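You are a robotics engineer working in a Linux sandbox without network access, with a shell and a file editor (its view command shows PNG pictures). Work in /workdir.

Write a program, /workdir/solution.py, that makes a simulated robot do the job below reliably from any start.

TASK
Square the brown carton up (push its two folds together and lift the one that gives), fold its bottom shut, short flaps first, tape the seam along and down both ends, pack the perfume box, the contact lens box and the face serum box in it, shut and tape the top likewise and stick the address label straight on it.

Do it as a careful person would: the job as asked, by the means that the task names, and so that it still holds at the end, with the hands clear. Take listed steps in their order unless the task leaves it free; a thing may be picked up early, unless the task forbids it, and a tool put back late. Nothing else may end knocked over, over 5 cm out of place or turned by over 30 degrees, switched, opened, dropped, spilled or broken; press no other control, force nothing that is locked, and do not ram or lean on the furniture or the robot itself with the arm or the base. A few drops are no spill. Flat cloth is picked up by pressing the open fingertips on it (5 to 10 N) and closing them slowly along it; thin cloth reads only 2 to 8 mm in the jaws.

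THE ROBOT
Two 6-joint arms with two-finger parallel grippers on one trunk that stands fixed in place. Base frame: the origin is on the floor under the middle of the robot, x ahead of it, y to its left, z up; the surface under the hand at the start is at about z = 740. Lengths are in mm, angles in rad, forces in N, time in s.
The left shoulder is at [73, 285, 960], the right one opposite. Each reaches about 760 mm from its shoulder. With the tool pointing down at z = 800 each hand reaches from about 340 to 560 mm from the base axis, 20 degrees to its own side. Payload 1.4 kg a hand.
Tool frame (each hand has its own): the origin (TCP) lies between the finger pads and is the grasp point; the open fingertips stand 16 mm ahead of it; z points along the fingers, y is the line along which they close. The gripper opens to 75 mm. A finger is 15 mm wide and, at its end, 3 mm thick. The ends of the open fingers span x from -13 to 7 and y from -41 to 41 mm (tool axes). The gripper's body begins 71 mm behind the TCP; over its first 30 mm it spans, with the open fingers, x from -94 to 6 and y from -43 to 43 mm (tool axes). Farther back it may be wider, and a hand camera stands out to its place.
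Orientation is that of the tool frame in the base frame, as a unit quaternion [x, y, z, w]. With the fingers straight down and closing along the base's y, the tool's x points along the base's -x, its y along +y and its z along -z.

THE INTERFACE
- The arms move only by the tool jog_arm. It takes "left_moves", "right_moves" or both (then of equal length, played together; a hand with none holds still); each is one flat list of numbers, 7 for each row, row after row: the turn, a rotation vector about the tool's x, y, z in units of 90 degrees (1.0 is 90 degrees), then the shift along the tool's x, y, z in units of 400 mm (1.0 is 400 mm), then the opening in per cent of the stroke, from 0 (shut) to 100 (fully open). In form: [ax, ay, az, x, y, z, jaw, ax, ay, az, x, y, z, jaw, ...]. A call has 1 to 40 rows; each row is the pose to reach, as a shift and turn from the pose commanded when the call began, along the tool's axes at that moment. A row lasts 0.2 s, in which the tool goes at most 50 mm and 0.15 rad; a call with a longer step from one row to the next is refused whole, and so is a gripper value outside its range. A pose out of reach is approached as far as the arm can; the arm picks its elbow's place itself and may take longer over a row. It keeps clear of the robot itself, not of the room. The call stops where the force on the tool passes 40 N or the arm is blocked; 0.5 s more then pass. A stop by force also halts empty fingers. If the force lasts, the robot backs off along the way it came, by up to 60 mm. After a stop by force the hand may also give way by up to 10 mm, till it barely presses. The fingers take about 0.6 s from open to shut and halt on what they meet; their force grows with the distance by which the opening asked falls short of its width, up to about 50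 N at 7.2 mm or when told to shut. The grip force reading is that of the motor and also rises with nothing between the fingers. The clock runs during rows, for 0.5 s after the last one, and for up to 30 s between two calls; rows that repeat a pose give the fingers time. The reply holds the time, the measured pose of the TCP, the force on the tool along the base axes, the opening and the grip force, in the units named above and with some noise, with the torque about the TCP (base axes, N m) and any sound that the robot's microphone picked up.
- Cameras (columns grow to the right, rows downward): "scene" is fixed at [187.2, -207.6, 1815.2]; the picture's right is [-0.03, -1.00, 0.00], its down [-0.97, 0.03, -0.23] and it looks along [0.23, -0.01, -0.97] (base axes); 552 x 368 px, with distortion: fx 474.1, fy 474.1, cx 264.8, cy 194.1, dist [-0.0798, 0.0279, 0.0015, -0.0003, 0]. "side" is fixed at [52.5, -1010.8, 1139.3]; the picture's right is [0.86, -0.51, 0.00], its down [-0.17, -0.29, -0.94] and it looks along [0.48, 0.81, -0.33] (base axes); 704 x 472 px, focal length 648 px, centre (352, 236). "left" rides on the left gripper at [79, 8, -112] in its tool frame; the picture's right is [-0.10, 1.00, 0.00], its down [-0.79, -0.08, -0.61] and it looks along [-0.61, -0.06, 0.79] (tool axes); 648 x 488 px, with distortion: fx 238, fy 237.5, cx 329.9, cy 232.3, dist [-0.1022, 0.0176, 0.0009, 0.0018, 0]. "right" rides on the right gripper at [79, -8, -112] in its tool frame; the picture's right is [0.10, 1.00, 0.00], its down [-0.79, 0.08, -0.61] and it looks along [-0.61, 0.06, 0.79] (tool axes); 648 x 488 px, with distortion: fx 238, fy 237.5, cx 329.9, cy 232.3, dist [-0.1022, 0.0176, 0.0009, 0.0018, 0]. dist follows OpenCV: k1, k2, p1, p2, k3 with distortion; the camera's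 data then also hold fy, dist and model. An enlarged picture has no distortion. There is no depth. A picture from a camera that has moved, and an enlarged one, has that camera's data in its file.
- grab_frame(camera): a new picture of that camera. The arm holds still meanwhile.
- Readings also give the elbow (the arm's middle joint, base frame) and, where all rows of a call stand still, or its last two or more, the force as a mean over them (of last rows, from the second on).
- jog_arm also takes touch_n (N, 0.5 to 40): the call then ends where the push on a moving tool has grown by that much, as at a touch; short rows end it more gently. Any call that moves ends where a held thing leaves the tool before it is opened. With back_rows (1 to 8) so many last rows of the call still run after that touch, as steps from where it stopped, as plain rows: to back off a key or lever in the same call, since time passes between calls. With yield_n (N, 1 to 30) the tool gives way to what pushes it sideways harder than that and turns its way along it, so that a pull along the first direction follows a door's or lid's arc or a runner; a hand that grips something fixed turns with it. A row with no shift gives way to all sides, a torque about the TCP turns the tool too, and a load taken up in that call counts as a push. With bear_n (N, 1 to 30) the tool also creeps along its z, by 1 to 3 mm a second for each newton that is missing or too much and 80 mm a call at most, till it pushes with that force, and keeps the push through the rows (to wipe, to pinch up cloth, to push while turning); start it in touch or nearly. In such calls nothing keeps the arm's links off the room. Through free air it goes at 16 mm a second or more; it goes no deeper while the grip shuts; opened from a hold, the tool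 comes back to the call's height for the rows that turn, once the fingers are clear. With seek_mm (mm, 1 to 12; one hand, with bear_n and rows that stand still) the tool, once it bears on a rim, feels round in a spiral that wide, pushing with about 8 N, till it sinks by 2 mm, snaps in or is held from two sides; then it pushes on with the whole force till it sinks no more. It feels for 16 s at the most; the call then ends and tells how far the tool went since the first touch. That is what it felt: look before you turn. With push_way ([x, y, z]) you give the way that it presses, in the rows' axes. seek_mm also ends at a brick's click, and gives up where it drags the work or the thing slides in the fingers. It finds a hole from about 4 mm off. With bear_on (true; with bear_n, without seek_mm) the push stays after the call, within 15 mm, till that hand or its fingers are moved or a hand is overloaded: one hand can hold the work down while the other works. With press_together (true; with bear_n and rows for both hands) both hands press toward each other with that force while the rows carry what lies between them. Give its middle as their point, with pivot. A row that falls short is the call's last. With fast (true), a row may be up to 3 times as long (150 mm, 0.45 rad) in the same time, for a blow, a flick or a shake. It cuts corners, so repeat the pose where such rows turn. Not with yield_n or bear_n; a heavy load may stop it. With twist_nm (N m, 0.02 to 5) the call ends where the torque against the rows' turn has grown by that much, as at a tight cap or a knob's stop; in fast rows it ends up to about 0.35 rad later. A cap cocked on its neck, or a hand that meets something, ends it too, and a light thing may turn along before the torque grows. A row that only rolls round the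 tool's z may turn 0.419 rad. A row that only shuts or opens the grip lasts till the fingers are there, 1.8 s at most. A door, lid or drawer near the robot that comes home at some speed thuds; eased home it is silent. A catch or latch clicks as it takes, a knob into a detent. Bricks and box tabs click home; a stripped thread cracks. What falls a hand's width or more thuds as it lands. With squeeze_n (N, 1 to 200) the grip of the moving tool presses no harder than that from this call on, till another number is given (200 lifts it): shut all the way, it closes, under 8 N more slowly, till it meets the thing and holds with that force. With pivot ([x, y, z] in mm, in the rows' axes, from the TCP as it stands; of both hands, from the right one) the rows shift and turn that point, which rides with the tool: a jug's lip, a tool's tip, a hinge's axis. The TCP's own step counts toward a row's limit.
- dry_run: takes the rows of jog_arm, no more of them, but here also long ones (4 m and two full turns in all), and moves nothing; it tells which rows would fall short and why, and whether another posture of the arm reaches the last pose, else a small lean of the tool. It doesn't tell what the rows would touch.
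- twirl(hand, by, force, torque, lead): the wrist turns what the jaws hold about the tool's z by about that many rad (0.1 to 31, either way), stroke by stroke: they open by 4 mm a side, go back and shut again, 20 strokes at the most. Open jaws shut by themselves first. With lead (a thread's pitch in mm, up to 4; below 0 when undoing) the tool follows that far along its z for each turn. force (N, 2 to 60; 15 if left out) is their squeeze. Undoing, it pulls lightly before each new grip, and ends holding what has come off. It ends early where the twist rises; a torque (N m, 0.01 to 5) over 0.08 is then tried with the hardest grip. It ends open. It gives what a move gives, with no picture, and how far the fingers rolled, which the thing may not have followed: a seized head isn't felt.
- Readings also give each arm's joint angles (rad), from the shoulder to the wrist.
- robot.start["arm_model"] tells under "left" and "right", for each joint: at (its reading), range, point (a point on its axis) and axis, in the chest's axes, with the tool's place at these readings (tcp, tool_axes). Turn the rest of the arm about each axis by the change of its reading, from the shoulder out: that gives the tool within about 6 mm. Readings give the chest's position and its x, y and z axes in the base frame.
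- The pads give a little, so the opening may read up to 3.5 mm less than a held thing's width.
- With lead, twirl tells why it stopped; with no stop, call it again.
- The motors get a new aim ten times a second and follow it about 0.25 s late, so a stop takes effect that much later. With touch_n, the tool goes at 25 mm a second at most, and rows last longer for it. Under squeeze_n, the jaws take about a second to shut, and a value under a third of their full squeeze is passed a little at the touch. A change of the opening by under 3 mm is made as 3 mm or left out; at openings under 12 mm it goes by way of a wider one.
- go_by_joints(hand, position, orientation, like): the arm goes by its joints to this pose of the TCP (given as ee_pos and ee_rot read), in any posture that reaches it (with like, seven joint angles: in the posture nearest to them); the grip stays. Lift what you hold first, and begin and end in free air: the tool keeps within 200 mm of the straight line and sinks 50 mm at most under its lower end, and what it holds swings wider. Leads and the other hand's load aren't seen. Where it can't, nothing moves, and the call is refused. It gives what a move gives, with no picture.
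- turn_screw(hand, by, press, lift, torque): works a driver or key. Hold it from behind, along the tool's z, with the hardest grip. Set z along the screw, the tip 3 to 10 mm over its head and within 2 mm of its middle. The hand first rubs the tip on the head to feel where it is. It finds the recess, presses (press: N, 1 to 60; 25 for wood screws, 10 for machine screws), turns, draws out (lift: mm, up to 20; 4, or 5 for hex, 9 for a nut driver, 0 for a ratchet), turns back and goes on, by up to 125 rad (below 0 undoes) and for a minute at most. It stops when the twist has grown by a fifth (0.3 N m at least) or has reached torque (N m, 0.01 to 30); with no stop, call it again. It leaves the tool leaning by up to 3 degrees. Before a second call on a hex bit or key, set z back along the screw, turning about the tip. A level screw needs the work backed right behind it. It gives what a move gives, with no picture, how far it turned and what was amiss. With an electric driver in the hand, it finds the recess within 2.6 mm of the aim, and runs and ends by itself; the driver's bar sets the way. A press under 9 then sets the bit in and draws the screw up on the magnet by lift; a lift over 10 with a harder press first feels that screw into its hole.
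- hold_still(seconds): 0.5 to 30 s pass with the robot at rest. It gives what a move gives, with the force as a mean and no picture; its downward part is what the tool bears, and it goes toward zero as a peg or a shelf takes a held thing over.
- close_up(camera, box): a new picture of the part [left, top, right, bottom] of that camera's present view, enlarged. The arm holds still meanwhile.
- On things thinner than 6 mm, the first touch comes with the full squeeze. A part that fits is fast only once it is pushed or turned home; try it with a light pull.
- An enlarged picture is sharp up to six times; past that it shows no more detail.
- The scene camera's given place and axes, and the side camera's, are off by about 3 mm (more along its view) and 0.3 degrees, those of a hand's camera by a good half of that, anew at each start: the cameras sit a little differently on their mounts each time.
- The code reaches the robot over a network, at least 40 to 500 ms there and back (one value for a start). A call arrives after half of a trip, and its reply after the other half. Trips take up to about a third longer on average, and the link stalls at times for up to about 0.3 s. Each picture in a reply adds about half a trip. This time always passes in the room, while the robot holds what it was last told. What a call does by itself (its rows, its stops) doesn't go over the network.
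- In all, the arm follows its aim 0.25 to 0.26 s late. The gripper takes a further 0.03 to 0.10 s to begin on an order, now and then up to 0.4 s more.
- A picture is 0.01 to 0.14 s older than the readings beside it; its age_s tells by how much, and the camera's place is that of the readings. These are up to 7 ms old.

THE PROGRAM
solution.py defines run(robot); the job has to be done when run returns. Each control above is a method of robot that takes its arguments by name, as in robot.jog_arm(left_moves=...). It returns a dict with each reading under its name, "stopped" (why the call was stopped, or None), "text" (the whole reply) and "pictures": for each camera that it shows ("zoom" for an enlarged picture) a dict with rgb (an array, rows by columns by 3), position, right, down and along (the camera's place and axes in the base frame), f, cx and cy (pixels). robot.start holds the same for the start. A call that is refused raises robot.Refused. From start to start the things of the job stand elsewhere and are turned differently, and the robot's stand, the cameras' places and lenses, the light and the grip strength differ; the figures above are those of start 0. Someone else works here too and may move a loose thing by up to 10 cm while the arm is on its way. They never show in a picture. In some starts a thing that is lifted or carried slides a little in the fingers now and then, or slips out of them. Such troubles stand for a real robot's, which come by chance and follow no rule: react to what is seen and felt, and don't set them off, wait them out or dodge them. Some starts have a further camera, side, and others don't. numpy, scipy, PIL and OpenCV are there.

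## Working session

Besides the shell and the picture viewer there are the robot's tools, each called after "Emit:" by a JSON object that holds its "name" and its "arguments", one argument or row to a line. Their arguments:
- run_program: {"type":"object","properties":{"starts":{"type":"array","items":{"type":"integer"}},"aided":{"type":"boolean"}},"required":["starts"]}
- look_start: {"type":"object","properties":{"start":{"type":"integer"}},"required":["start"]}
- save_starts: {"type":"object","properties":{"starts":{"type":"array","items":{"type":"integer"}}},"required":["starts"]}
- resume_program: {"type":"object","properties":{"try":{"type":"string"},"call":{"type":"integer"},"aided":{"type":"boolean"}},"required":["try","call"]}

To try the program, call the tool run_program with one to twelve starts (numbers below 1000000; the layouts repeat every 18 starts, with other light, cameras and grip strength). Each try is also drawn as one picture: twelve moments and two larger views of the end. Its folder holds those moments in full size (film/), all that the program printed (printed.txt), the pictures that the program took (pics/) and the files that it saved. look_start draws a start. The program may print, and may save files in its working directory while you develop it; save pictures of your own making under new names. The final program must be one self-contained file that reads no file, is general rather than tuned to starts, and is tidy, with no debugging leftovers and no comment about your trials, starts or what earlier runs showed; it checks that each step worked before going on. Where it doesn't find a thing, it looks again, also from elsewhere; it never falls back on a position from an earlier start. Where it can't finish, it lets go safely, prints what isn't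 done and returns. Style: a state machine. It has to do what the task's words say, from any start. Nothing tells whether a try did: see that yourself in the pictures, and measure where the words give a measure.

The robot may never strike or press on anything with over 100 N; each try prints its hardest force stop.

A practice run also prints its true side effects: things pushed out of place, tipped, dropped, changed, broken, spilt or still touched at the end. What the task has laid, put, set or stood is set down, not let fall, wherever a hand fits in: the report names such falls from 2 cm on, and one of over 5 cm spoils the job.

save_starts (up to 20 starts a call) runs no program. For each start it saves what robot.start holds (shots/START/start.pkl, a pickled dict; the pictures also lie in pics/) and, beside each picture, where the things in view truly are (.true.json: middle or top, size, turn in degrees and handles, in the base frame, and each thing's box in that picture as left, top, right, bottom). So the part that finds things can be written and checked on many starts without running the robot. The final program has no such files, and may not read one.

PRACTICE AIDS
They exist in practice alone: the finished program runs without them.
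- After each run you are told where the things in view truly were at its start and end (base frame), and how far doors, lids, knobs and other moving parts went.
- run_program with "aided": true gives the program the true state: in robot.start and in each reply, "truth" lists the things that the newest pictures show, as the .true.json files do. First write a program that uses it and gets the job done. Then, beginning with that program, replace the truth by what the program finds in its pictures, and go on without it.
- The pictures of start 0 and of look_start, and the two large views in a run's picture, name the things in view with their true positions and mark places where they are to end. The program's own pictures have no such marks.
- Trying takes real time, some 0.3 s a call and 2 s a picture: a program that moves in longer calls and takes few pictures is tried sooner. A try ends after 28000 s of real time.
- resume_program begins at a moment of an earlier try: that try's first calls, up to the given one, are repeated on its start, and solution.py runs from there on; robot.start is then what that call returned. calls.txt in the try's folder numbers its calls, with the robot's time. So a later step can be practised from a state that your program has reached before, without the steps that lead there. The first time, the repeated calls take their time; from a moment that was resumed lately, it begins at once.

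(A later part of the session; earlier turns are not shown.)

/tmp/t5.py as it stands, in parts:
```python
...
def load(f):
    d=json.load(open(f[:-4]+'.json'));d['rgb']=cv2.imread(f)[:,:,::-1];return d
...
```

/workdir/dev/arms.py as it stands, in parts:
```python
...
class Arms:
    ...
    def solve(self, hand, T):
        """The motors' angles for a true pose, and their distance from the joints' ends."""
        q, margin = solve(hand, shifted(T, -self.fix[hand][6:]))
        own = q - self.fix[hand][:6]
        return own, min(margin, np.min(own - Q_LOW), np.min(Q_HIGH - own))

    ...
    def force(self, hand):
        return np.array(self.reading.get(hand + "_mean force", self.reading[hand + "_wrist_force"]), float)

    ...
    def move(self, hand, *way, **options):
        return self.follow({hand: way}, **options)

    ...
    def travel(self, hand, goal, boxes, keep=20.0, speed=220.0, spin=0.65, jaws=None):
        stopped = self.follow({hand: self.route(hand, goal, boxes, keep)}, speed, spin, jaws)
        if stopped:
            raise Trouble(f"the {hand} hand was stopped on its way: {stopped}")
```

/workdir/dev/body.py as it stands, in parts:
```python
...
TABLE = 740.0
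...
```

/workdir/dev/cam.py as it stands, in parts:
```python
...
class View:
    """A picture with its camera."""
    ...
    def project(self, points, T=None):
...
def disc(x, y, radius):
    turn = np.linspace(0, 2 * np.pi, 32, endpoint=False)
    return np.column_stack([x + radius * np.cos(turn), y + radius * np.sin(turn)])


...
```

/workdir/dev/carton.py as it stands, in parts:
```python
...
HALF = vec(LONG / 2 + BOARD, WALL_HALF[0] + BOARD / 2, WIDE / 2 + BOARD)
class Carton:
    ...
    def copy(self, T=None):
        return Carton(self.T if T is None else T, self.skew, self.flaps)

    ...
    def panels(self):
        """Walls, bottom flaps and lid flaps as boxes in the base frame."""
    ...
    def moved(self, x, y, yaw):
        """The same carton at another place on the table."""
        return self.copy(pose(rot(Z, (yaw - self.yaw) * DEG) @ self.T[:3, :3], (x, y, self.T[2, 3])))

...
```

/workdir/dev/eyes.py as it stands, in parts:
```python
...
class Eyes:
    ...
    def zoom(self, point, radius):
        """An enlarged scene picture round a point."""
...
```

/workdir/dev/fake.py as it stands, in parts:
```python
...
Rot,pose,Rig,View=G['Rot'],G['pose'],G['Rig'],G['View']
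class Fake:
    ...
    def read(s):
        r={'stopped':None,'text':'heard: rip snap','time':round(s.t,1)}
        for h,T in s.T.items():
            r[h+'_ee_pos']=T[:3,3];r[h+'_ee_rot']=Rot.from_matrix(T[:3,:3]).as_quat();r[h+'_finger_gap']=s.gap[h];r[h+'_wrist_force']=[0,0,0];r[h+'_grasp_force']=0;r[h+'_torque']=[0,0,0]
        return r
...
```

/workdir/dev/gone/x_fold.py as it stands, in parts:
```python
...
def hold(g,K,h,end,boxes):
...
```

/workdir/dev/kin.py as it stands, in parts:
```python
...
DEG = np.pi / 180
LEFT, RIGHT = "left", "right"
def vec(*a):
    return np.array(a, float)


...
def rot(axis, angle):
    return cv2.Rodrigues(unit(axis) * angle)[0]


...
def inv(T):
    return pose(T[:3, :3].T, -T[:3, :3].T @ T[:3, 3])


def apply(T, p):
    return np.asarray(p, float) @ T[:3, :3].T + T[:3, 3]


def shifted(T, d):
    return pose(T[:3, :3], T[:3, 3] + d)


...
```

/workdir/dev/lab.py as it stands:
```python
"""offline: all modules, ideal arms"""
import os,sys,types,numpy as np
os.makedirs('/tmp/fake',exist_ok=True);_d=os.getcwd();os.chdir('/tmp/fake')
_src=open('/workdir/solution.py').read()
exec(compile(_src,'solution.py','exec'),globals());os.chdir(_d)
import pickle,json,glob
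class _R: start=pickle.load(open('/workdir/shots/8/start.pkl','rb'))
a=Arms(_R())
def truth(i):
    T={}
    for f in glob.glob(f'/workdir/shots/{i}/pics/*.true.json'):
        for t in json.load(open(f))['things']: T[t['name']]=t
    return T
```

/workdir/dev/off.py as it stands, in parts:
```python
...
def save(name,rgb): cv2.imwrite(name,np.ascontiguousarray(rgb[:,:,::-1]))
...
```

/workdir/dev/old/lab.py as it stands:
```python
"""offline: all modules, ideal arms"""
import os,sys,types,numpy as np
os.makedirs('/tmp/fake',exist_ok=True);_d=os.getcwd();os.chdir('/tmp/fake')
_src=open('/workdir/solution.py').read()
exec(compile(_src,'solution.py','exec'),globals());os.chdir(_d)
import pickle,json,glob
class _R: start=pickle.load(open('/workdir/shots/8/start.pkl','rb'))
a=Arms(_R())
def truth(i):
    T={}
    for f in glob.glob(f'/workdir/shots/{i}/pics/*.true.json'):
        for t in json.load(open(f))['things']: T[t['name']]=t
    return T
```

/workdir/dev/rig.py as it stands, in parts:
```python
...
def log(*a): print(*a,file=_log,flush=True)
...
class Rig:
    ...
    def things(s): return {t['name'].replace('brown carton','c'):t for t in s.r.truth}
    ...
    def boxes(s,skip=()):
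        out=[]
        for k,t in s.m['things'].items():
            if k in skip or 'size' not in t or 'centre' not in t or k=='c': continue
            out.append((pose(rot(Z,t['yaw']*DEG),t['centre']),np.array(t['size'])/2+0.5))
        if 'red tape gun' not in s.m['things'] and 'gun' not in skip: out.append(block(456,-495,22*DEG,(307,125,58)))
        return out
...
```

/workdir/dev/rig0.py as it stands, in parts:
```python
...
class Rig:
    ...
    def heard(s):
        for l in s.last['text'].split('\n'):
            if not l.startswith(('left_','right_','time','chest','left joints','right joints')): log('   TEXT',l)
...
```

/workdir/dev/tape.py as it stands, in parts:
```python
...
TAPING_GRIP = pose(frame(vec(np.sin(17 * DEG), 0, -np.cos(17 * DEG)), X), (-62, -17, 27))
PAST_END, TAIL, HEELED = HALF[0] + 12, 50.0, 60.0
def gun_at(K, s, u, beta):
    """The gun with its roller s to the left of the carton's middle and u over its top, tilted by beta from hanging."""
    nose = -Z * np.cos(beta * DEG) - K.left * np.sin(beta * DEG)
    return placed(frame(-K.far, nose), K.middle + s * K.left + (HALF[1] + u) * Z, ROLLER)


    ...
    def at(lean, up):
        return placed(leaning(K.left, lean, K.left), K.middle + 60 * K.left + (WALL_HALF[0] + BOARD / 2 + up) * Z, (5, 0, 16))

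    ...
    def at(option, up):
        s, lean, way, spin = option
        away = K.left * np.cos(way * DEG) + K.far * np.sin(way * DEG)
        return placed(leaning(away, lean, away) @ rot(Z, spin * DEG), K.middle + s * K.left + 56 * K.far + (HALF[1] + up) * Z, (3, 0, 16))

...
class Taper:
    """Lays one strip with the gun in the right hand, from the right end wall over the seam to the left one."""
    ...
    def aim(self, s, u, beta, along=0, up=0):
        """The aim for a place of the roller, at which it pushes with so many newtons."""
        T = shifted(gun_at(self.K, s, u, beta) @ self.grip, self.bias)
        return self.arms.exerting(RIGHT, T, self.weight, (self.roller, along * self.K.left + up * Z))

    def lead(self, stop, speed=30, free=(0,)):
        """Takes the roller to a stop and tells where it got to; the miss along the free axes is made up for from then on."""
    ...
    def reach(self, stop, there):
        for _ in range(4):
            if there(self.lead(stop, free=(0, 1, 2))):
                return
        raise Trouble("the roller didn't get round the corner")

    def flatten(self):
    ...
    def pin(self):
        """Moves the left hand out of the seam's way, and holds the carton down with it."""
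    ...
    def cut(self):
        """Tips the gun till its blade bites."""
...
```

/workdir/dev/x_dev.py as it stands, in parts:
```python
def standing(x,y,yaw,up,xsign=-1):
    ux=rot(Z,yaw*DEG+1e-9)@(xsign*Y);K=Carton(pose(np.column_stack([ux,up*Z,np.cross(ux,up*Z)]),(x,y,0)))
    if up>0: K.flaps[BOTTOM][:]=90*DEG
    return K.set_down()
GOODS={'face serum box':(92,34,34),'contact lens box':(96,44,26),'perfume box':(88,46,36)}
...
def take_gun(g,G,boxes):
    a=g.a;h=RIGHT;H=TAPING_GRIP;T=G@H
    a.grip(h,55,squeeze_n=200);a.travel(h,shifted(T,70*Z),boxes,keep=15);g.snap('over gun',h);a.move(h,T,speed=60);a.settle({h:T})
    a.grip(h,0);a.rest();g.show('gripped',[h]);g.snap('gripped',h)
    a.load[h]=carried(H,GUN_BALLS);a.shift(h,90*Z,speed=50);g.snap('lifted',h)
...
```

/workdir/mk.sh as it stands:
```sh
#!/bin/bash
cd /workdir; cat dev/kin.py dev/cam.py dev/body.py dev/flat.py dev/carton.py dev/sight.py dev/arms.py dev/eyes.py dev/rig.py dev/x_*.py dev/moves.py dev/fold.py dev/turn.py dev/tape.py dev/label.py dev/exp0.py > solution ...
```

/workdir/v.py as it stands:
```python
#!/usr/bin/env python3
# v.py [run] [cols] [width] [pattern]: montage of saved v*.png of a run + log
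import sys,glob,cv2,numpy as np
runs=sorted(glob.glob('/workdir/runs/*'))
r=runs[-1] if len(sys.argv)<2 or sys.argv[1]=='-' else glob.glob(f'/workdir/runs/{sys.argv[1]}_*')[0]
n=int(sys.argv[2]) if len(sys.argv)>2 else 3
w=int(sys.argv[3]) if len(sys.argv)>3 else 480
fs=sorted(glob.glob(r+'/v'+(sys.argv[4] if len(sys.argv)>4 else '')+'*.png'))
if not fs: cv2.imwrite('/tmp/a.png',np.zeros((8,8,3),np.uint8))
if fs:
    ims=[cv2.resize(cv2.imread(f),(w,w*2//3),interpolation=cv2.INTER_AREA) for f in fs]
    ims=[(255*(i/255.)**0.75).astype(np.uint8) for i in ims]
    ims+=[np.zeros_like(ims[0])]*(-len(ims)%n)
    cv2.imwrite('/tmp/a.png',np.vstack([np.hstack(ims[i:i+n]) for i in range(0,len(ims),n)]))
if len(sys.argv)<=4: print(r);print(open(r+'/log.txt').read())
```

```bash
cd /workdir && cat > dev/exp0.py <<'E'
def run(robot):
    g=Rig(robot,('060','m'));a=g.a;K=g.m['K']
    G=pose(rot(Z,22*DEG),(451,-489,740));boxes=g.boxes(tuple(GOODS)+('gun',))
    take_gun(g,G,boxes+K.panels())
    F=K.moved(370,-400,40);F.T[2,3]=TABLE-HALF[1]
    t=Taper(a,F,TAPING_GRIP,boxes);global note;note=lambda *k:None
    def go(tag,*stops):
        for st in stops:
            a.heard='';w=t.lead(st,30,(0,1));log(tag,st[:3],w,a.heard)
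    a.travel(RIGHT,t.aim(-60,40,0),boxes+K.panels());go('air',(-60,25,0),(-60,16,0))
    go('press',(-60,12,0,0,-6));go('fwd',(-45,12,0,1,-6),(-30,12,0,1,-6),(0,12,0,1,-6))
    go('back',(-8,12,0,-1,-6),(-16,12,0,-1,-6),(-26,12,0,-1,-6));go('fwd',(0,12,0,1,-6),(25,12,0,1,-6))
    g.zoom('side',F.middle+HALF[1]*Z,90,'a')
    go('tilt',*[(25,12,b,0,-6) for b in(-15,-25,-32,-38)]);go('lift',(30,25,-38),(40,35,-38),(45,45,-45),(50,70,-50));g.zoom('side',F.middle+HALF[1]*Z,90,'b')
    go('air',(-90,60,0),(-90,25,0),(-90,16,0));go('press',(-90,12,0,0,-6));go('onto',*[(s,12,0,1,-6) for s in(-80,-70,-60,-50,-40,-20,0,15,25,35,45)])
    g.zoom('side',F.middle+HALF[1]*Z,90,'c')
E
./mk.sh && python3 dev/fake.py 2>&1 | tail -3
```

```text
  File "solution.py", line 724, in play
    raise Trouble(f"the {hand} hand can't reach that far")
sol_.Trouble: the right hand can't reach that far
```

```bash
cd /workdir && cat > /tmp/l.py <<'E'
exec(open('/workdir/dev/lab.py').read())
for x,y in((480,-400),(520,-420),(500,-500)):
    for yaw in(-20,0,20):
        F=standing(x,y,yaw,1);F.T[2,3]=TABLE-HALF[1]
        print(x,y,yaw,[int(a.solve(RIGHT,gun_at(F,*s)@TAPING_GRIP)[1]/DEG) for s in((-90,60,0),(-90,0,0),(45,0,0),(25,0,-38),(50,70,-50))])
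E
python3 /tmp/l.py
```

```text
480 -400 -20 [35, 27, 26, 26, 28]
480 -400 0 [50, 42, 26, 33, 29]
480 -400 20 [32, 32, 33, 18, 14]
520 -420 -20 [44, 37, 36, 31, 33]
520 -420 0 [52, 52, 36, 35, 31]
520 -420 20 [33, 33, 43, 20, 16]
500 -500 -20 [53, 46, 37, 40, 40]
500 -500 0 [42, 42, 41, 27, 23]
500 -500 20 [26, 26, 33, 13, -17]
```

```bash
cd /workdir && sed -i 's/K.moved(370,-400,40)/K.moved(500,-480,0)/' dev/exp0.py && ./mk.sh && python3 dev/fake.py 2>&1 | tail -1
```

```text
cpu 0.2 sim 68
```

Emit:
{"name": "resume_program", "arguments": {
  "try": "060_start8",
  "call": 814
}}

```text
start 8: the program ran to its end; ended at 1281 s after 50 calls; force stops 0; side effects: lp gun is still touched; picture: runs/061_start8/film.png
truly, at the start (base frame, mm): brown carton middle [340.0, -108.0, 742.0], turned -79.0 degrees; perfume box middle [357.0, 194.0, 758.0], turned 119.0 degrees; brown carton inside top [296.0, -117.0, 818.0], turned -79.0 degrees; contact lens box middle [272.0, 184.0, 753.0], turned 95.0 degrees; face serum box middle [526.0, 264.0, 757.0], turned -100.0 degrees; address label middle [535.0, 101.0, 815.0], turned -118.0 degrees; brown carton left wall middle [334.0, -79.0, 748.0], turned to 2.0 degrees (shut 90.0, open 0.0); brown carton left bottom flap middle [251.0, -96.0, 748.0], turned to 0.0 degrees (shut 90.0, open 0.0); brown carton front bottom flap middle [253.0, -126.0, 742.0], turned to 0.0 degrees (shut 90.0, open 0.0); brown carton left top flap middle [417.0, -62.0, 748.0], turned to 0.0 degrees (shut 90.0, open 0.0); brown carton back wall middle [370.0, -255.0, 751.0], turned to 178.0 degrees (shut 90.0, open 0.0); brown carton front top flap middle [427.0, -91.0, 742.0], turned to 0.0 degrees (shut 90.0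, open 0.0); brown carton back bottom flap middle [283.0, -273.0, 751.0], turned to 0.0 degrees (shut 90.0, open 0.0); brown carton right wall middle [376.0, -285.0, 744.0], turned to 2.0 degrees (shut 90.0, open 0.0); brown carton right bottom flap middle [293.0, -302.0, 744.0], turned to -0.0 degrees (shut 90.0, open 0.0); brown carton back top flap middle [457.0, -238.0, 751.0], turned to 0.0 degrees (shut 90.0, open 0.0)
truly, at the end (base frame, mm): brown carton middle [433.0, -84.0, 792.0], turned -46.0 degrees; address label middle [535.0, 101.0, 815.0], turned -118.0 degrees; red tape gun middle [493.0, -485.0, 892.0], turned 78.0 degrees; brown carton right wall middle [452.0, -215.0, 792.0], turned to 88.8 degrees (shut 90.0, open 0.0); brown carton right top flap middle [425.0, -188.0, 839.0], turned to 90.0 degrees (shut 90.0, open 0.0); brown carton leaflet middle [750.0, -275.0, 873.0], turned -86.0 degrees; brown carton back top flap middle [351.0, -166.0, 843.0], turned to 90.3 degrees (shut 90.0, open 0.0); brown carton back wall middle [323.0, -192.0, 792.0], turned to 91.2 degrees (shut 90.0, open 0.0); brown carton front top flap middle [405.0, -110.0, 843.0], turned to 90.3 degrees (shut 90.0, open 0.0); brown carton back bottom flap middle [351.0, -166.0, 742.0], turned to 90.0 degrees (shut 90.0, open 0.0); brown carton left top flap middle [331.0, -88.0, 839.0], turned to 90.0 degrees (shut 90.0, open 0.0)
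truly, parts that move: brown carton left wall turns from 90 (shut) to 0 (open) degrees: 2 at the start, 2 to 88.8 on the way, 88.8 at the end; brown carton left bottom flap turns from 90 (shut) to 0 (open) degrees: 0 at the start, 0 to 0 on the way, 0 at the end; brown carton front bottom flap turns from 90 (shut) to 0 (open) degrees: 0 at the start, 0 to 0 on the way, 0 at the end; brown carton left top flap turns from 90 (shut) to 0 (open) degrees: 0 at the start, 0 to 90.1 on the way, 90 at the end; brown carton back wall turns from 90 (shut) to 0 (open) degrees: 178 at the start, 91.2 to 178 on the way, 91.2 at the end; brown carton front top flap turns from 90 (shut) to 0 (open) degrees: 0 at the start, 0 to 90.3 on the way, 90.3 at the end; brown carton back bottom flap turns from 90 (shut) to 0 (open) degrees: 0 at the start, 0 to 90 on the way, 90 at the end; brown carton right wall turns from 90 (shut) to 0 (open) degrees: 2 at the start, 2 to 88.8 on the way, 88.8 at the end
```

```bash
cd /workdir && rm runs/061_start8/v00[123]_*; ./v.py - 3 520 | sed 's/np.float64//g; s/array//g' | cut -c1-100 | grep -v TEXT
```

```text
/workdir/runs/061_start8
gripped t=1215.9 r tip [ 405.3 -527.6  752.7] dp [-0.7 -1.7  0.3] dr [-0.3  0.1 -0.1] F [ 1.4 -1.9 -
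air (-60, 25, 0) [  3.  -63.6  40.3] 
air (-60, 16, 0) [  0.3 -60.8  31.1] 
press (-60, 12, 0) [ -0.8 -55.6  12.4] 
fwd (-45, 12, 0) [  4.5 -42.7  12.9] 
fwd (-30, 12, 0) [ -0.5 -25.7  12.8] 
fwd (0, 12, 0) [-0.6  1.3 12.3] 
back (-8, 12, 0) [ -3.3 -16.2  12.1] 
back (-16, 12, 0) [ -1.5 -19.2  12.4] 
back (-26, 12, 0) [  0.6 -28.4  12.4] 
fwd (0, 12, 0) [ 3.5  8.5 12. ] 
fwd (25, 12, 0) [-0.3 30.1 12.1] 
tilt (25, 12, -15) [-4.4 21.4 11.3] 
tilt (25, 12, -25) [-1.3 22.3 11. ] 
tilt (25, 12, -32) [ 0.2 23.  10.8] 
tilt (25, 12, -38) [ 0.4 23.1 10.5] 
lift (30, 25, -38) [ 3.2 26.8 32.7] 
lift (40, 35, -38) [-0.9 42.1 43.1] 
lift (45, 45, -45) [ 0.5 43.3 54.3] 
lift (50, 70, -50) [ 0.  50.3 79.5] 
air (-90, 60, 0) [  3.7 -90.3  75.1] 
air (-90, 25, 0) [ -1.1 -88.7  40.2] 
air (-90, 16, 0) [ -0.1 -88.8  31.2] 
press (-90, 12, 0) [ -2.8 -86.2  12.6] 
onto (-80, 12, 0) [  3.7 -75.6  12.7] 
onto (-70, 12, 0) [  2.1 -67.2  13.1] 
onto (-60, 12, 0) [ -0.3 -59.2  12.7] 
onto (-50, 12, 0) [ -0.7 -48.4  12.5] 
onto (-40, 12, 0) [ -1.1 -40.7  12.6] 
onto (-20, 12, 0) [  0.1 -19.6  12.4] 
onto (0, 12, 0) [-0.1 -1.  12. ] 
onto (15, 12, 0) [-0.1 14.8 12.1] 
onto (25, 12, 0) [ 0.7 25.8 11.9] 
onto (35, 12, 0) [-1.2 36.  12.1] 
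onto (45, 12, 0) [-1.  46.4 11.7] 
```

View /tmp/a.png

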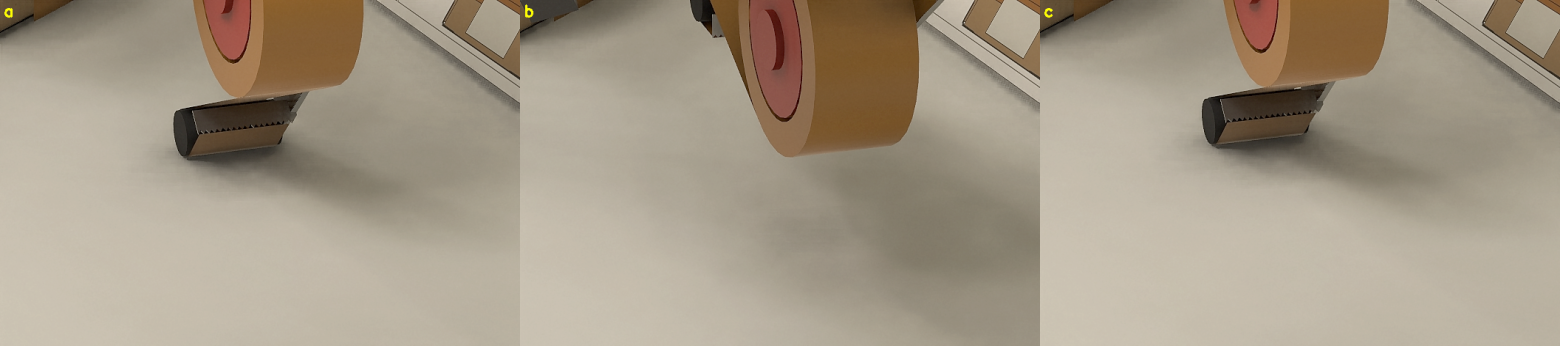

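```bash
cd /workdir && cat > dev/exp0.py <<'E'
def run(robot):
    g=Rig(robot,('057','j'));a=g.a;K=g.m['K'];boxes=g.boxes(tuple(GOODS)+('gun',))
    t=Taper(a,K,TAPING_GRIP,boxes);global note;note=lambda *k:None
    def go(tag,*stops,free=(0,1,2),speed=30):
        for st in stops:
            a.heard='';w=t.lead(st,speed,free);log(tag,np.round(st[:3]),w,a.heard.replace('heard:',''))
    astride=t.flatten();P=PAST_END
    go('air',(-P-20,-34,-30),(-P-12,-32,-30));go('press',(-P,-30,-30,5,.5),free=(0,))
    go('up',*[(-P,u,-28,4,1.5) for u in(-24,-16,-8)],free=(0,))
    t.reach((-P, 20, -15, 0, 2), lambda where: where[2] > 15);t.reach((-98, 18, -12, 1.5, 1), lambda where: where[1] > -106 and where[2] > 11)
    go('down',(-98,12,-10,1.5,-7),free=(0,));go('top',*[(s,12,s/10,1.5,-7) for s in(-65,-30,0)],free=(0,1))
    a.move(LEFT, shifted(astride(45), 15 * K.left), speed=60);pin=t.pin()
    go('top',(25,12,5,1.5,-7),(45,12,10,1.5,-7),(70,12,20,1.5,-7),(90,12,30,1.5,-7),(100,14,36,1.5,0),free=(0,1))
    t.reach((P + 8, 13, 50, 2, 0), lambda where: where[1] > P + 2);t.reach((P + 6, -3, HEELED, 0.5, -1), lambda where: where[2] < 0)
    go('press',(P,-6,HEELED,-3,-1.5),free=(0,));go('tail',*[(P,u,HEELED,-3,-1.5) for u in(-18,-26,-32,-38,-44,-50,-56,-62)],free=(0,2))
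    go('cut',*[(P,-62,b,-3,-1.5) for b in(54,48,42,36,30)],free=(0,2))
    go('off',(HALF[0]+55,-50,30),(HALF[0]+55,60,20),free=(0,),speed=60)
E
./mk.sh && python3 dev/fake.py 2>&1 | tail -1
```

```text
cpu 0.3 sim 84
```

Emit:
{"name": "resume_program", "arguments": {
  "try": "057_start8",
  "call": 758
}}

```text
start 8: the program ran to its end; ended at 1186 s after 48 calls; force stops 0; side effects: lp carton front top is still touched; lp gun is still touched; picture: runs/062_start8/film.png
truly, at the start (base frame, mm): brown carton middle [340.0, -108.0, 742.0], turned -79.0 degrees; perfume box middle [357.0, 194.0, 758.0], turned 119.0 degrees; brown carton inside top [296.0, -117.0, 818.0], turned -79.0 degrees; contact lens box middle [272.0, 184.0, 753.0], turned 95.0 degrees; face serum box middle [526.0, 264.0, 757.0], turned -100.0 degrees; address label middle [535.0, 101.0, 815.0], turned -118.0 degrees; brown carton left wall middle [334.0, -79.0, 748.0], turned to 2.0 degrees (shut 90.0, open 0.0); brown carton left bottom flap middle [251.0, -96.0, 748.0], turned to 0.0 degrees (shut 90.0, open 0.0); brown carton front bottom flap middle [253.0, -126.0, 742.0], turned to 0.0 degrees (shut 90.0, open 0.0); brown carton left top flap middle [417.0, -62.0, 748.0], turned to 0.0 degrees (shut 90.0, open 0.0); brown carton back wall middle [370.0, -255.0, 751.0], turned to 178.0 degrees (shut 90.0, open 0.0); brown carton front top flap middle [427.0, -91.0, 742.0], turned to 0.0 degrees (shut 90.0, open 0.0); brown carton back bottom flap middle [283.0, -273.0, 751.0], turned to 0.0 degrees (shut 90.0, open 0.0); brown carton right wall middle [376.0, -285.0, 744.0], turned to 2.0 degrees (shut 90.0, open 0.0); brown carton right bottom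 flap middle [293.0, -302.0, 744.0], turned to -0.0 degrees (shut 90.0, open 0.0); brown carton back top flap middle [457.0, -238.0, 751.0], turned to 0.0 degrees (shut 90.0, open 0.0)
truly, at the end (base frame, mm): brown carton middle [436.0, -91.0, 792.0], turned -45.0 degrees; perfume box middle [394.0, -139.0, 765.0], turned -49.0 degrees; brown carton inside top [381.0, -145.0, 748.0], turned -45.0 degrees; address label middle [535.0, 101.0, 815.0], turned -118.0 degrees; brown carton front top flap middle [409.0, -118.0, 843.0], turned to 90.3 degrees (shut 90.0, open 0.0); brown carton left top flap middle [334.0, -97.0, 839.0], turned to 90.0 degrees (shut 90.0, open 0.0); red tape gun middle [271.0, -37.0, 1049.0], turned -31.0 degrees; brown carton right top flap middle [430.0, -195.0, 839.0], turned to 90.1 degrees (shut 90.0, open 0.0); brown carton back top flap middle [347.0, -183.0, 871.0], turned to 42.4 degrees (shut 90.0, open 0.0); brown carton left wall middle [307.0, -70.0, 792.0], turned to 88.8 degrees (shut 90.0, open 0.0); brown carton back bottom flap middle [356.0, -175.0, 742.0], turned to 90.0 degrees (shut 90.0, open 0.0); brown carton back wall middle [329.0, -201.0, 792.0], turned to 91.2 degrees (shut 90.0, open 0.0); brown carton right wall middle [457.0, -222.0, 792.0], turned to 88.8 degrees (shut 90.0, open 0.0); label feeder middle [564.0, 86.0, 777.0], turned -118.0 degrees; brown carton leaflet middle [750.0, -275.0, 873.0], turned -86.0 degrees
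truly, parts that move: brown carton left wall turns from 90 (shut) to 0 (open) degrees: 2 at the start, 2 to 88.8 on the way, 88.8 at the end; brown carton left bottom flap turns from 90 (shut) to 0 (open) degrees: 0 at the start, 0 to 0 on the way, 0 at the end; brown carton front bottom flap turns from 90 (shut) to 0 (open) degrees: 0 at the start, 0 to 0 on the way, 0 at the end; brown carton left top flap turns from 90 (shut) to 0 (open) degrees: 0 at the start, 0 to 90.4 on the way, 90 at the end; brown carton back wall turns from 90 (shut) to 0 (open) degrees: 178 at the start, 91.2 to 178 on the way, 91.2 at the end; brown carton front top flap turns from 90 (shut) to 0 (open) degrees: 0 at the start, 0 to 90.4 on the way, 90.3 at the end; brown carton back bottom flap turns from 90 (shut) to 0 (open) degrees: 0 at the start, 0 to 90 on the way, 90 at the end; brown carton right wall turns from 90 (shut) to 0 (open) degrees: 2 at the start, 2 to 88.8 on the way, 88.8 at the end
```

```bash
cd /workdir && cut -c1-100 runs/062_start8/log.txt | grep -v TEXT
```

```text
air [-141.  -34.  -30.] [   1.5 -142.   -25.2] 
air [-133.  -32.  -30.] [   1.2 -133.1  -28.3] 
press [-121.  -30.  -30.] [   3.9 -113.9  -33.3] 
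up [-121.  -24.  -28.] [   3.8 -115.2  -21.5] 
up [-121.  -16.  -28.] [   1.1 -115.   -14.3] 
up [-121.   -8.  -28.] [   0.3 -114.7   -5.7] 
down [-98  12 -10] [  0.8 -75.8  10.5]  rip
top [-65.  12.  -6.] [  8.4 -53.2  10.9] 
top [-30.  12.  -3.] [  9.9 -46.2  11. ] 
top [ 0. 12.  0.] [  7.5 -22.1  11.3] 
top [25 12  5] [ 4.8 19.7 12.1]  rip
top [45 12 10] [ 0.3 51.6 11.6] 
top [70 12 20] [-3.1 76.8  9.2] 
top [90 12 30] [-3.  92.1 10. ] 
top [100  14  36] [ -6.  107.1  12.3] 
press [121.  -6.  60.] [ -4.6 116.  -13. ] 
tail [121. -18.  60.] [ -0.5 116.1 -24.2] 
tail [121. -26.  60.] [  0.9 116.1 -28.7] 
tail [121. -32.  60.] [  0.2 116.5 -32.3] 
tail [121. -38.  60.] [  0.5 116.3 -38.4] 
tail [121. -44.  60.] [  0.5 116.4 -45.2] 
tail [121. -50.  60.] [ -0.  117.  -50.2] 
tail [121. -56.  60.] [ -0.1 116.6 -55.8] 
tail [121. -62.  60.] [ -0.3 116.9 -62.9] 
cut [121. -62.  54.] [ -1.1 116.6 -59.5] 
cut [121. -62.  48.] [ -0.2 115.7 -58.3] 
cut [121. -62.  42.] [  2.4 116.  -56.8] 
cut [121. -62.  36.] [  4.9 114.2 -52.8] 
cut [121. -62.  30.] [ 10.4 120.9 -51.3] 
off [164. -50.  30.] [-15.5 148.  -51.7] 
off [164.  60.  20.] [ -5.4 142.5  59.9] 
```

```bash
cd /workdir && python3 -c "
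from PIL import Image
ims=[]
for r in('059','062'):
    im=Image.open(f'runs/{r}_start8/film.png');print(im.size);w,h=im.size;ims.append(im.crop((0,h-w*5//16,w,h)))
o=Image.new('RGB',(w,sum(i.size[1] for i in ims)));o.paste(ims[0],(0,0));o.paste(ims[1],(0,ims[0].size[1]));o.save('/tmp/a.png')
"; grep -c . runs/062_start8/log.txt; grep TEXT runs/062_start8/log.txt
```

```text
(1280, 1000)
(1280, 1000)
33
   TEXT[775] heard: rip
   TEXT[784] heard: rip
```

View /tmp/a.png

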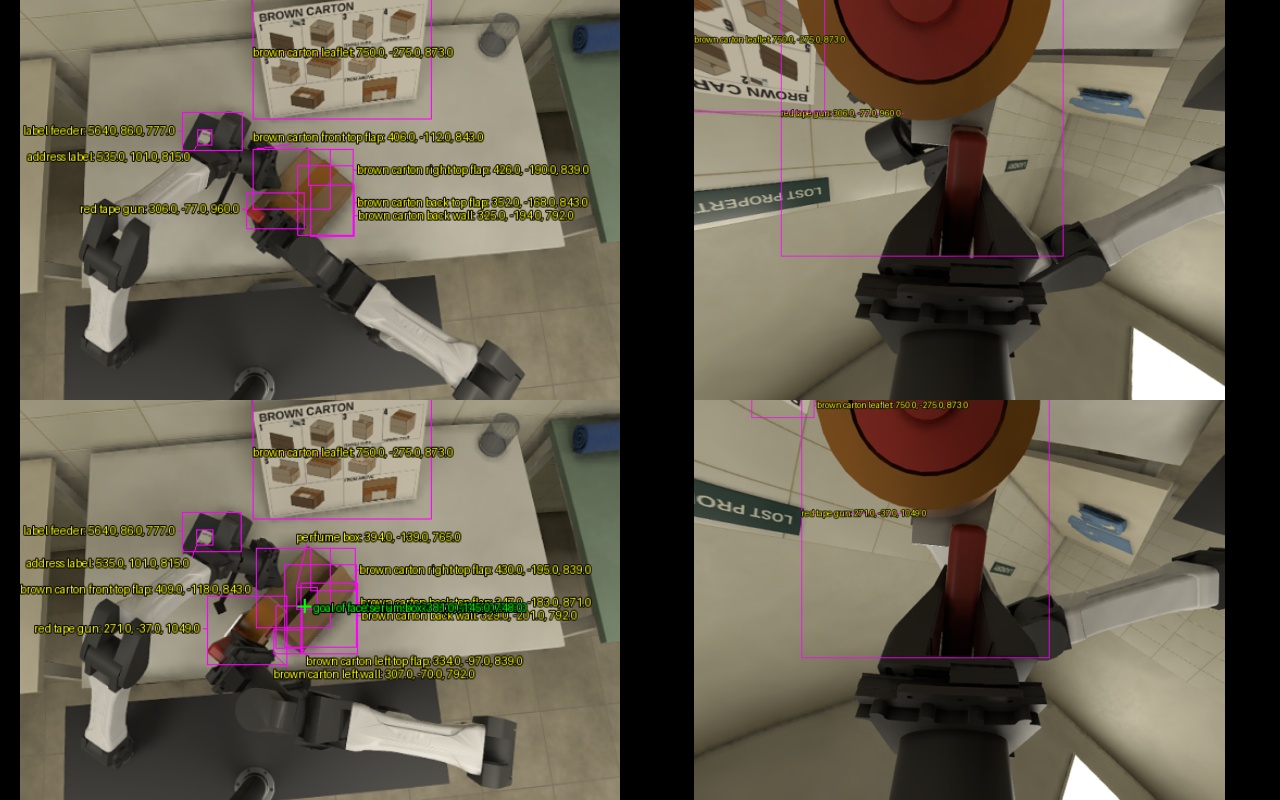

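```bash
cd /workdir && python3 - <<'E'
s=open('dev/exp0.py').read()
s=s.replace("""log(tag,np.round(st[:3]),w,a.heard.replace('heard:',''))""","""p=apply(a.at(RIGHT),t.roller);g.zoom('side',p,45,f'{tag} {st[0]:.0f} {st[1]:.0f}' if tag!='air' else None)
            gun=g.things().get('red tape gun',{});M=a.at(RIGHT)@inv(TAPING_GRIP)
            log(tag,np.round(st[:3]),w,'read',a.force(RIGHT)@t.axes,'axis',M[:3,2]@t.axes/DEG*(0,1,1),'tilt',gun.get('tilt'),'dc',(vec(*gun.get('centre',(0,0,0)))-apply(M,(0,0,29)))@t.axes,a.heard.replace('heard:',''))""")
s=s[:s.index("    t.reach((P + 8")]
s=s.replace("(25,12,5,1.5,-7),(45,12,10,1.5,-7),(70,12,20,1.5,-7),(90,12,30,1.5,-7),(100,14,36,1.5,0)","(25,12,5,1.5,-7),(45,12,10,1.5,-7),(70,12,20,1.5,-7),(90,12,30,1.5,-7)")
open('dev/exp0.py','w').write(s)
E
./mk.sh && python3 dev/fake.py 2>&1 | tail -1
```

```text
cpu 0.2 sim 52
```

Emit:
{"name": "resume_program", "arguments": {
  "try": "057_start8",
  "call": 758,
  "aided": true
}}

```text
start 8: the program ran to its end; ended at 1159 s after 43 calls; force stops 0; side effects: lp carton front top is still touched; lp gun is still touched; picture: runs/063_start8/film.png
truly, at the start (base frame, mm): brown carton middle [340.0, -108.0, 742.0], turned -79.0 degrees; perfume box middle [357.0, 194.0, 758.0], turned 119.0 degrees; brown carton inside top [296.0, -117.0, 818.0], turned -79.0 degrees; contact lens box middle [272.0, 184.0, 753.0], turned 95.0 degrees; face serum box middle [526.0, 264.0, 757.0], turned -100.0 degrees; address label middle [535.0, 101.0, 815.0], turned -118.0 degrees; brown carton left wall middle [334.0, -79.0, 748.0], turned to 2.0 degrees (shut 90.0, open 0.0); brown carton left bottom flap middle [251.0, -96.0, 748.0], turned to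 0.0 degrees (shut 90.0, open 0.0); brown carton front bottom flap middle [253.0, -126.0, 742.0], turned to 0.0 degrees (shut 90.0, open 0.0); brown carton left top flap middle [417.0, -62.0, 748.0], turned to 0.0 degrees (shut 90.0, open 0.0); brown carton back wall middle [370.0, -255.0, 751.0], turned to 178.0 degrees (shut 90.0, open 0.0); brown carton front top flap middle [427.0, -91.0, 742.0], turned to 0.0 degrees (shut 90.0, open 0.0); brown carton back bottom flap middle [283.0, -273.0, 751.0], turned to 0.0 degrees (shut 90.0, open 0.0); brown carton right wall middle [376.0, -285.0, 744.0], turned to 2.0 degrees (shut 90.0, open 0.0); brown carton right bottom flap middle [293.0, -302.0, 744.0], turned to -0.0 degrees (shut 90.0, open 0.0); brown carton back top flap middle [457.0, -238.0, 751.0], turned to 0.0 degrees (shut 90.0, open 0.0)
truly, at the end (base frame, mm): brown carton middle [432.0, -81.0, 792.0], turned -47.0 degrees; perfume box middle [388.0, -128.0, 765.0], turned -51.0 degrees; address label middle [535.0, 101.0, 815.0], turned -118.0 degrees; brown carton front top flap middle [404.0, -107.0, 843.0], turned to 90.4 degrees (shut 90.0, open 0.0); brown carton left top flap middle [330.0, -84.0, 839.0], turned to 90.7 degrees (shut 90.0, open 0.0); red tape gun middle [290.0, -63.0, 1002.0], turned -30.0 degrees; brown carton right top flap middle [423.0, -185.0, 839.0], turned to 90.7 degrees (shut 90.0, open 0.0); brown carton back top flap middle [341.0, -169.0, 870.0], turned to 45.4 degrees (shut 90.0, open 0.0); brown carton left wall middle [304.0, -56.0, 792.0], turned to 88.8 degrees (shut 90.0, open 0.0); brown carton back wall middle [322.0, -188.0, 792.0], turned to 91.2 degrees (shut 90.0, open 0.0); brown carton back bottom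 flap middle [349.0, -162.0, 742.0], turned to 90.0 degrees (shut 90.0, open 0.0); brown carton right wall middle [450.0, -212.0, 792.0], turned to 88.8 degrees (shut 90.0, open 0.0); label feeder middle [564.0, 86.0, 777.0], turned -118.0 degrees; brown carton leaflet middle [750.0, -275.0, 873.0], turned -86.0 degrees
truly, parts that move: brown carton left wall turns from 90 (shut) to 0 (open) degrees: 2 at the start, 2 to 88.8 on the way, 88.8 at the end; brown carton left bottom flap turns from 90 (shut) to 0 (open) degrees: 0 at the start, 0 to 0 on the way, 0 at the end; brown carton front bottom flap turns from 90 (shut) to 0 (open) degrees: 0 at the start, 0 to 0 on the way, 0 at the end; brown carton left top flap turns from 90 (shut) to 0 (open) degrees: 0 at the start, 0 to 90.7 on the way, 90.7 at the end; brown carton back wall turns from 90 (shut) to 0 (open) degrees: 178 at the start, 91.2 to 178 on the way, 91.2 at the end; brown carton front top flap turns from 90 (shut) to 0 (open) degrees: 0 at the start, 0 to 90.4 on the way, 90.4 at the end; brown carton back bottom flap turns from 90 (shut) to 0 (open) degrees: 0 at the start, 0 to 90 on the way, 90 at the end; brown carton right wall turns from 90 (shut) to 0 (open) degrees: 2 at the start, 2 to 88.8 on the way, 88.8 at the end
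```

```bash
cd /workdir && ./v.py - 4 390 | cut -c1-170 | grep -v TEXT
```

```text
/workdir/runs/063_start8
air [-141.  -34.  -30.] [   1.4 -142.1  -25.1] read [ 1.8 -8.  -4. ] axis [-0.  -0.4 -0.9] tilt 96 dc [ 1.8  2.9 -5.6] 
air [-133.  -32.  -30.] [   1.1 -133.4  -29. ] read [ 3.1 -9.3 -5.3] axis [-0.  -0.7 -1.1] tilt 96 dc [ 1.7  4.1 -5.7] 
press [-121.  -30.  -30.] [   3.5 -113.9  -32.9] read [  1.  -12.4  -3.1] axis [-0.  -2.2 -1.6] tilt 97 dc [ 1.2 -0.2 -4.2] 
up [-121.  -24.  -28.] [   3.2 -114.7  -21.4] read [  3.4 -12.9  -3.5] axis [-0.  -2.1 -2.1] tilt 97 dc [ 1.3  1.4 -4.6] 
up [-121.  -16.  -28.] [   0.7 -114.3  -13.4] read [-1.5  1.8 -6.3] axis [-0.  -2.1 -1.9] tilt 97 dc [ 1.3  0.7 -4.2] 
up [-121.   -8.  -28.] [   0.4 -114.5   -6.2] read [ 1.9 -3.6 -7.7] axis [-0.  -2.  -1.8] tilt 97 dc [ 1.5  1.  -5.1] 
down [-98  12 -10] [  1.5 -75.5  11. ] read [-1.5 -1.6 12.9] axis [-0.  -2.  -1.3] tilt 97 dc [ 1.5  5.7 -0.1]  rip
top [-65.  12.  -6.] [  8.5 -55.2  11.2] read [ 0.2 -4.2 12.5] axis [-0.  -2.3 -2.6] tilt 98 dc [ 1.3  5.1 -0. ] 
top [-30.  12.  -3.] [  9.7 -47.3  11.3] read [ 1.8 -3.  10.4] axis [-0.  -1.8 -3.7] tilt 99 dc [2.3 4.3 0.2] 
top [ 0. 12.  0.] [  7.5 -19.6  11.5] read [ 2.1 -3.1  8.5] axis [-0.  -1.3 -4.2] tilt 100 dc [1.9 2.4 0.9] 
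top [25 12  5] [ 5.1 19.8 12.3] read [ 0.4 -2.9  8.5] axis [-0.  -1.1 -4.5] tilt 100 dc [ 2.   2.5 -0.4] 
top [45 12 10] [ 0.6 51.  10.6] read [ 1.1 -3.1  8.9] axis [-0.  -1.  -4.3] tilt 100 dc [1.2 2.  1.4] 
top [70 12 20] [-4.5 78.3  7.9] read [-2.6 -3.2  7. ] axis [-0.  -0.7 -3.6] tilt 99 dc [0.4 1.6 1.8] 
top [90 12 30] [-3.8 92.1  9.7] read [-1.  -2.2  7.5] axis [-0.  -0.7 -3.4] tilt 98 dc [ 0.1  0.5 -1. ] 
```

View /tmp/a.png

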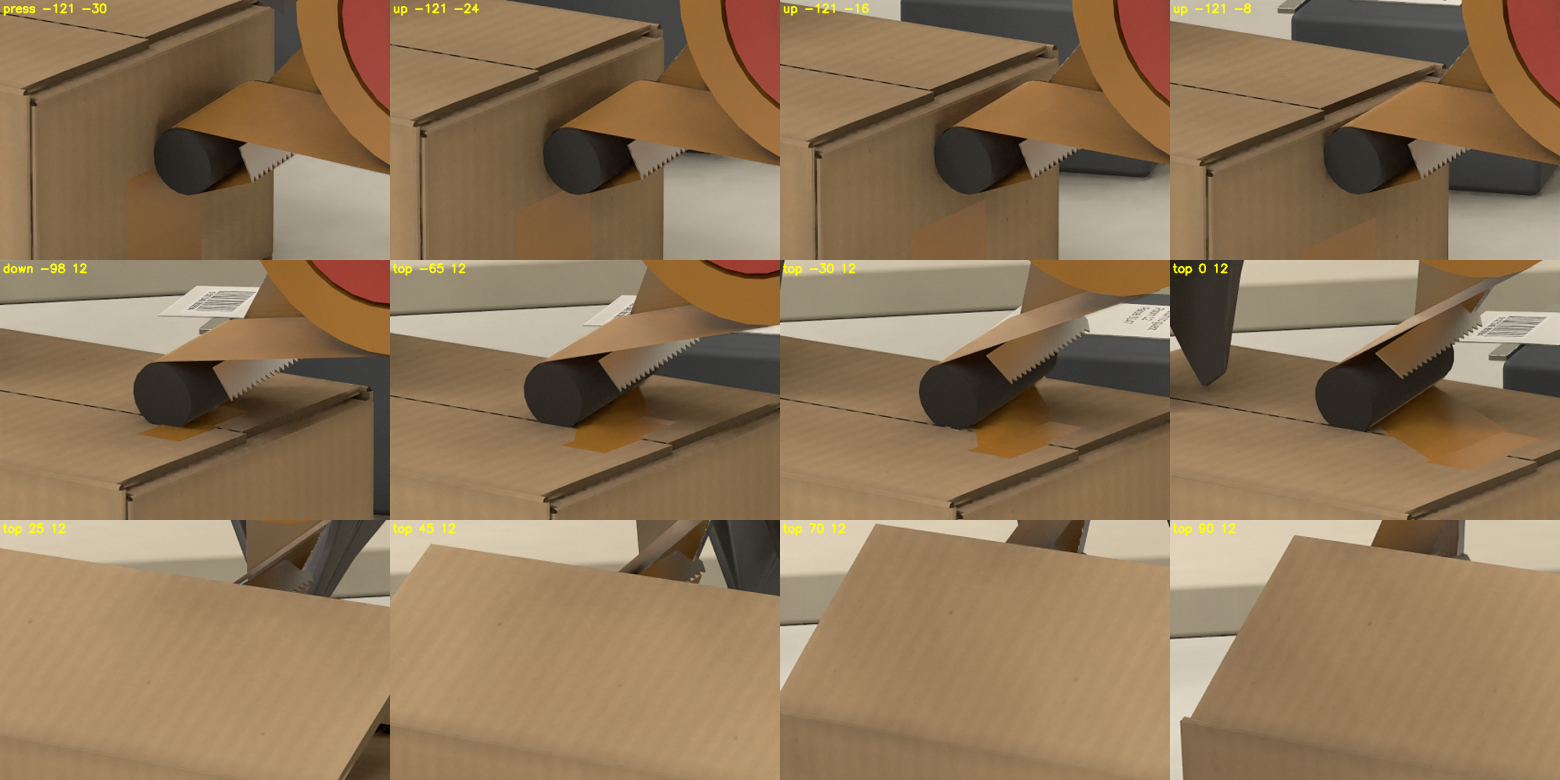

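```bash
cd /workdir
cat > /tmp/l.py <<'E'
exec(open('/workdir/dev/lab.py').read())
ims=[]
for f in sorted(glob.glob('/workdir/runs/057_start8/h*.pkl')):
    d=pickle.load(open(f,'rb'));T=d['tools']['right'][0];t=[t for t in d['truth'] if 'gun' in t['name']]
    M=T@inv(TAPING_GRIP)
    print(f[-16:],t and {k:t[0][k] for k in('centre','yaw','tilt','foot_top_z')},'assumed',apply(M,(0,0,29)),np.arccos(M[2,2])/DEG,np.arctan2(M[1,0],M[0,0])/DEG)
    v=View(d['pic'],T@d['mount']['right']);im=v.rgb.copy();im=cv2.resize(im,None,fx=2,fy=2,interpolation=cv2.INTER_CUBIC)
    if 'gripped' in f or 'over' in f: M=pose(rot(Z,t[0]['yaw']*DEG),vec(*t[0]['centre'])-29*Z)
    pts=[np.c_[disc(36,7,r),np.full(32,z)] for r,z in((54,54),(37,54),(14,58))]+[np.array([(x,y,44) for x in range(-150,-29,10) for y in(-28,-6)])]
    for p in v.project(apply(M,np.vstack(pts))): cv2.circle(im,(int(p[0]*2+1),int(p[1]*2+1)),2,(0,255,0),-1)
    if 'lifted' not in f and 'after' not in f: ims.append(im[:620,360:900])
cv2.imwrite('/tmp/a.png',np.hstack(ims)[:,:,::-1])
E
python3 /tmp/l.py
```

```text
006_over gun.pkl {'centre': [457.0, -492.0, 769.0], 'yaw': 22.0, 'tilt': 0, 'foot_top_z': [740.0, 798.0]} assumed [ 455.2 -493.1  838.9] 0.33807001176711676 22.269505345811158
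h007_gripped.pkl {'centre': [456.0, -489.0, 769.0], 'yaw': 21.0, 'tilt': 0, 'foot_top_z': [740.0, 799.0]} assumed [ 458.2 -493.   768.4] 0.3475540429007383 21.67504454192225
/h008_lifted.pkl {'centre': [448.0, -489.0, 844.0], 'yaw': 21.0, 'tilt': 6, 'foot_top_z': [798.0, 889.0]} assumed [ 450.5 -493.4  847.8] 2.5633126801042625 21.29998674721647
h009_hanging.pkl {'centre': [570.0, -336.0, 906.0], 'yaw': 126.0, 'tilt': 94, 'foot_top_z': [740.0, 1072.0]} assumed [ 572.5 -338.7  910.3] 90.62848749713967 132.51468387539018
8/h010_after.pkl {'centre': [514.0, -282.0, 1049.0], 'yaw': 106.0, 'tilt': 95, 'foot_top_z': [885.0, 1213.0]} assumed [ 516.  -285.2 1056.9] 90.5897904740339 130.5480831522607
```

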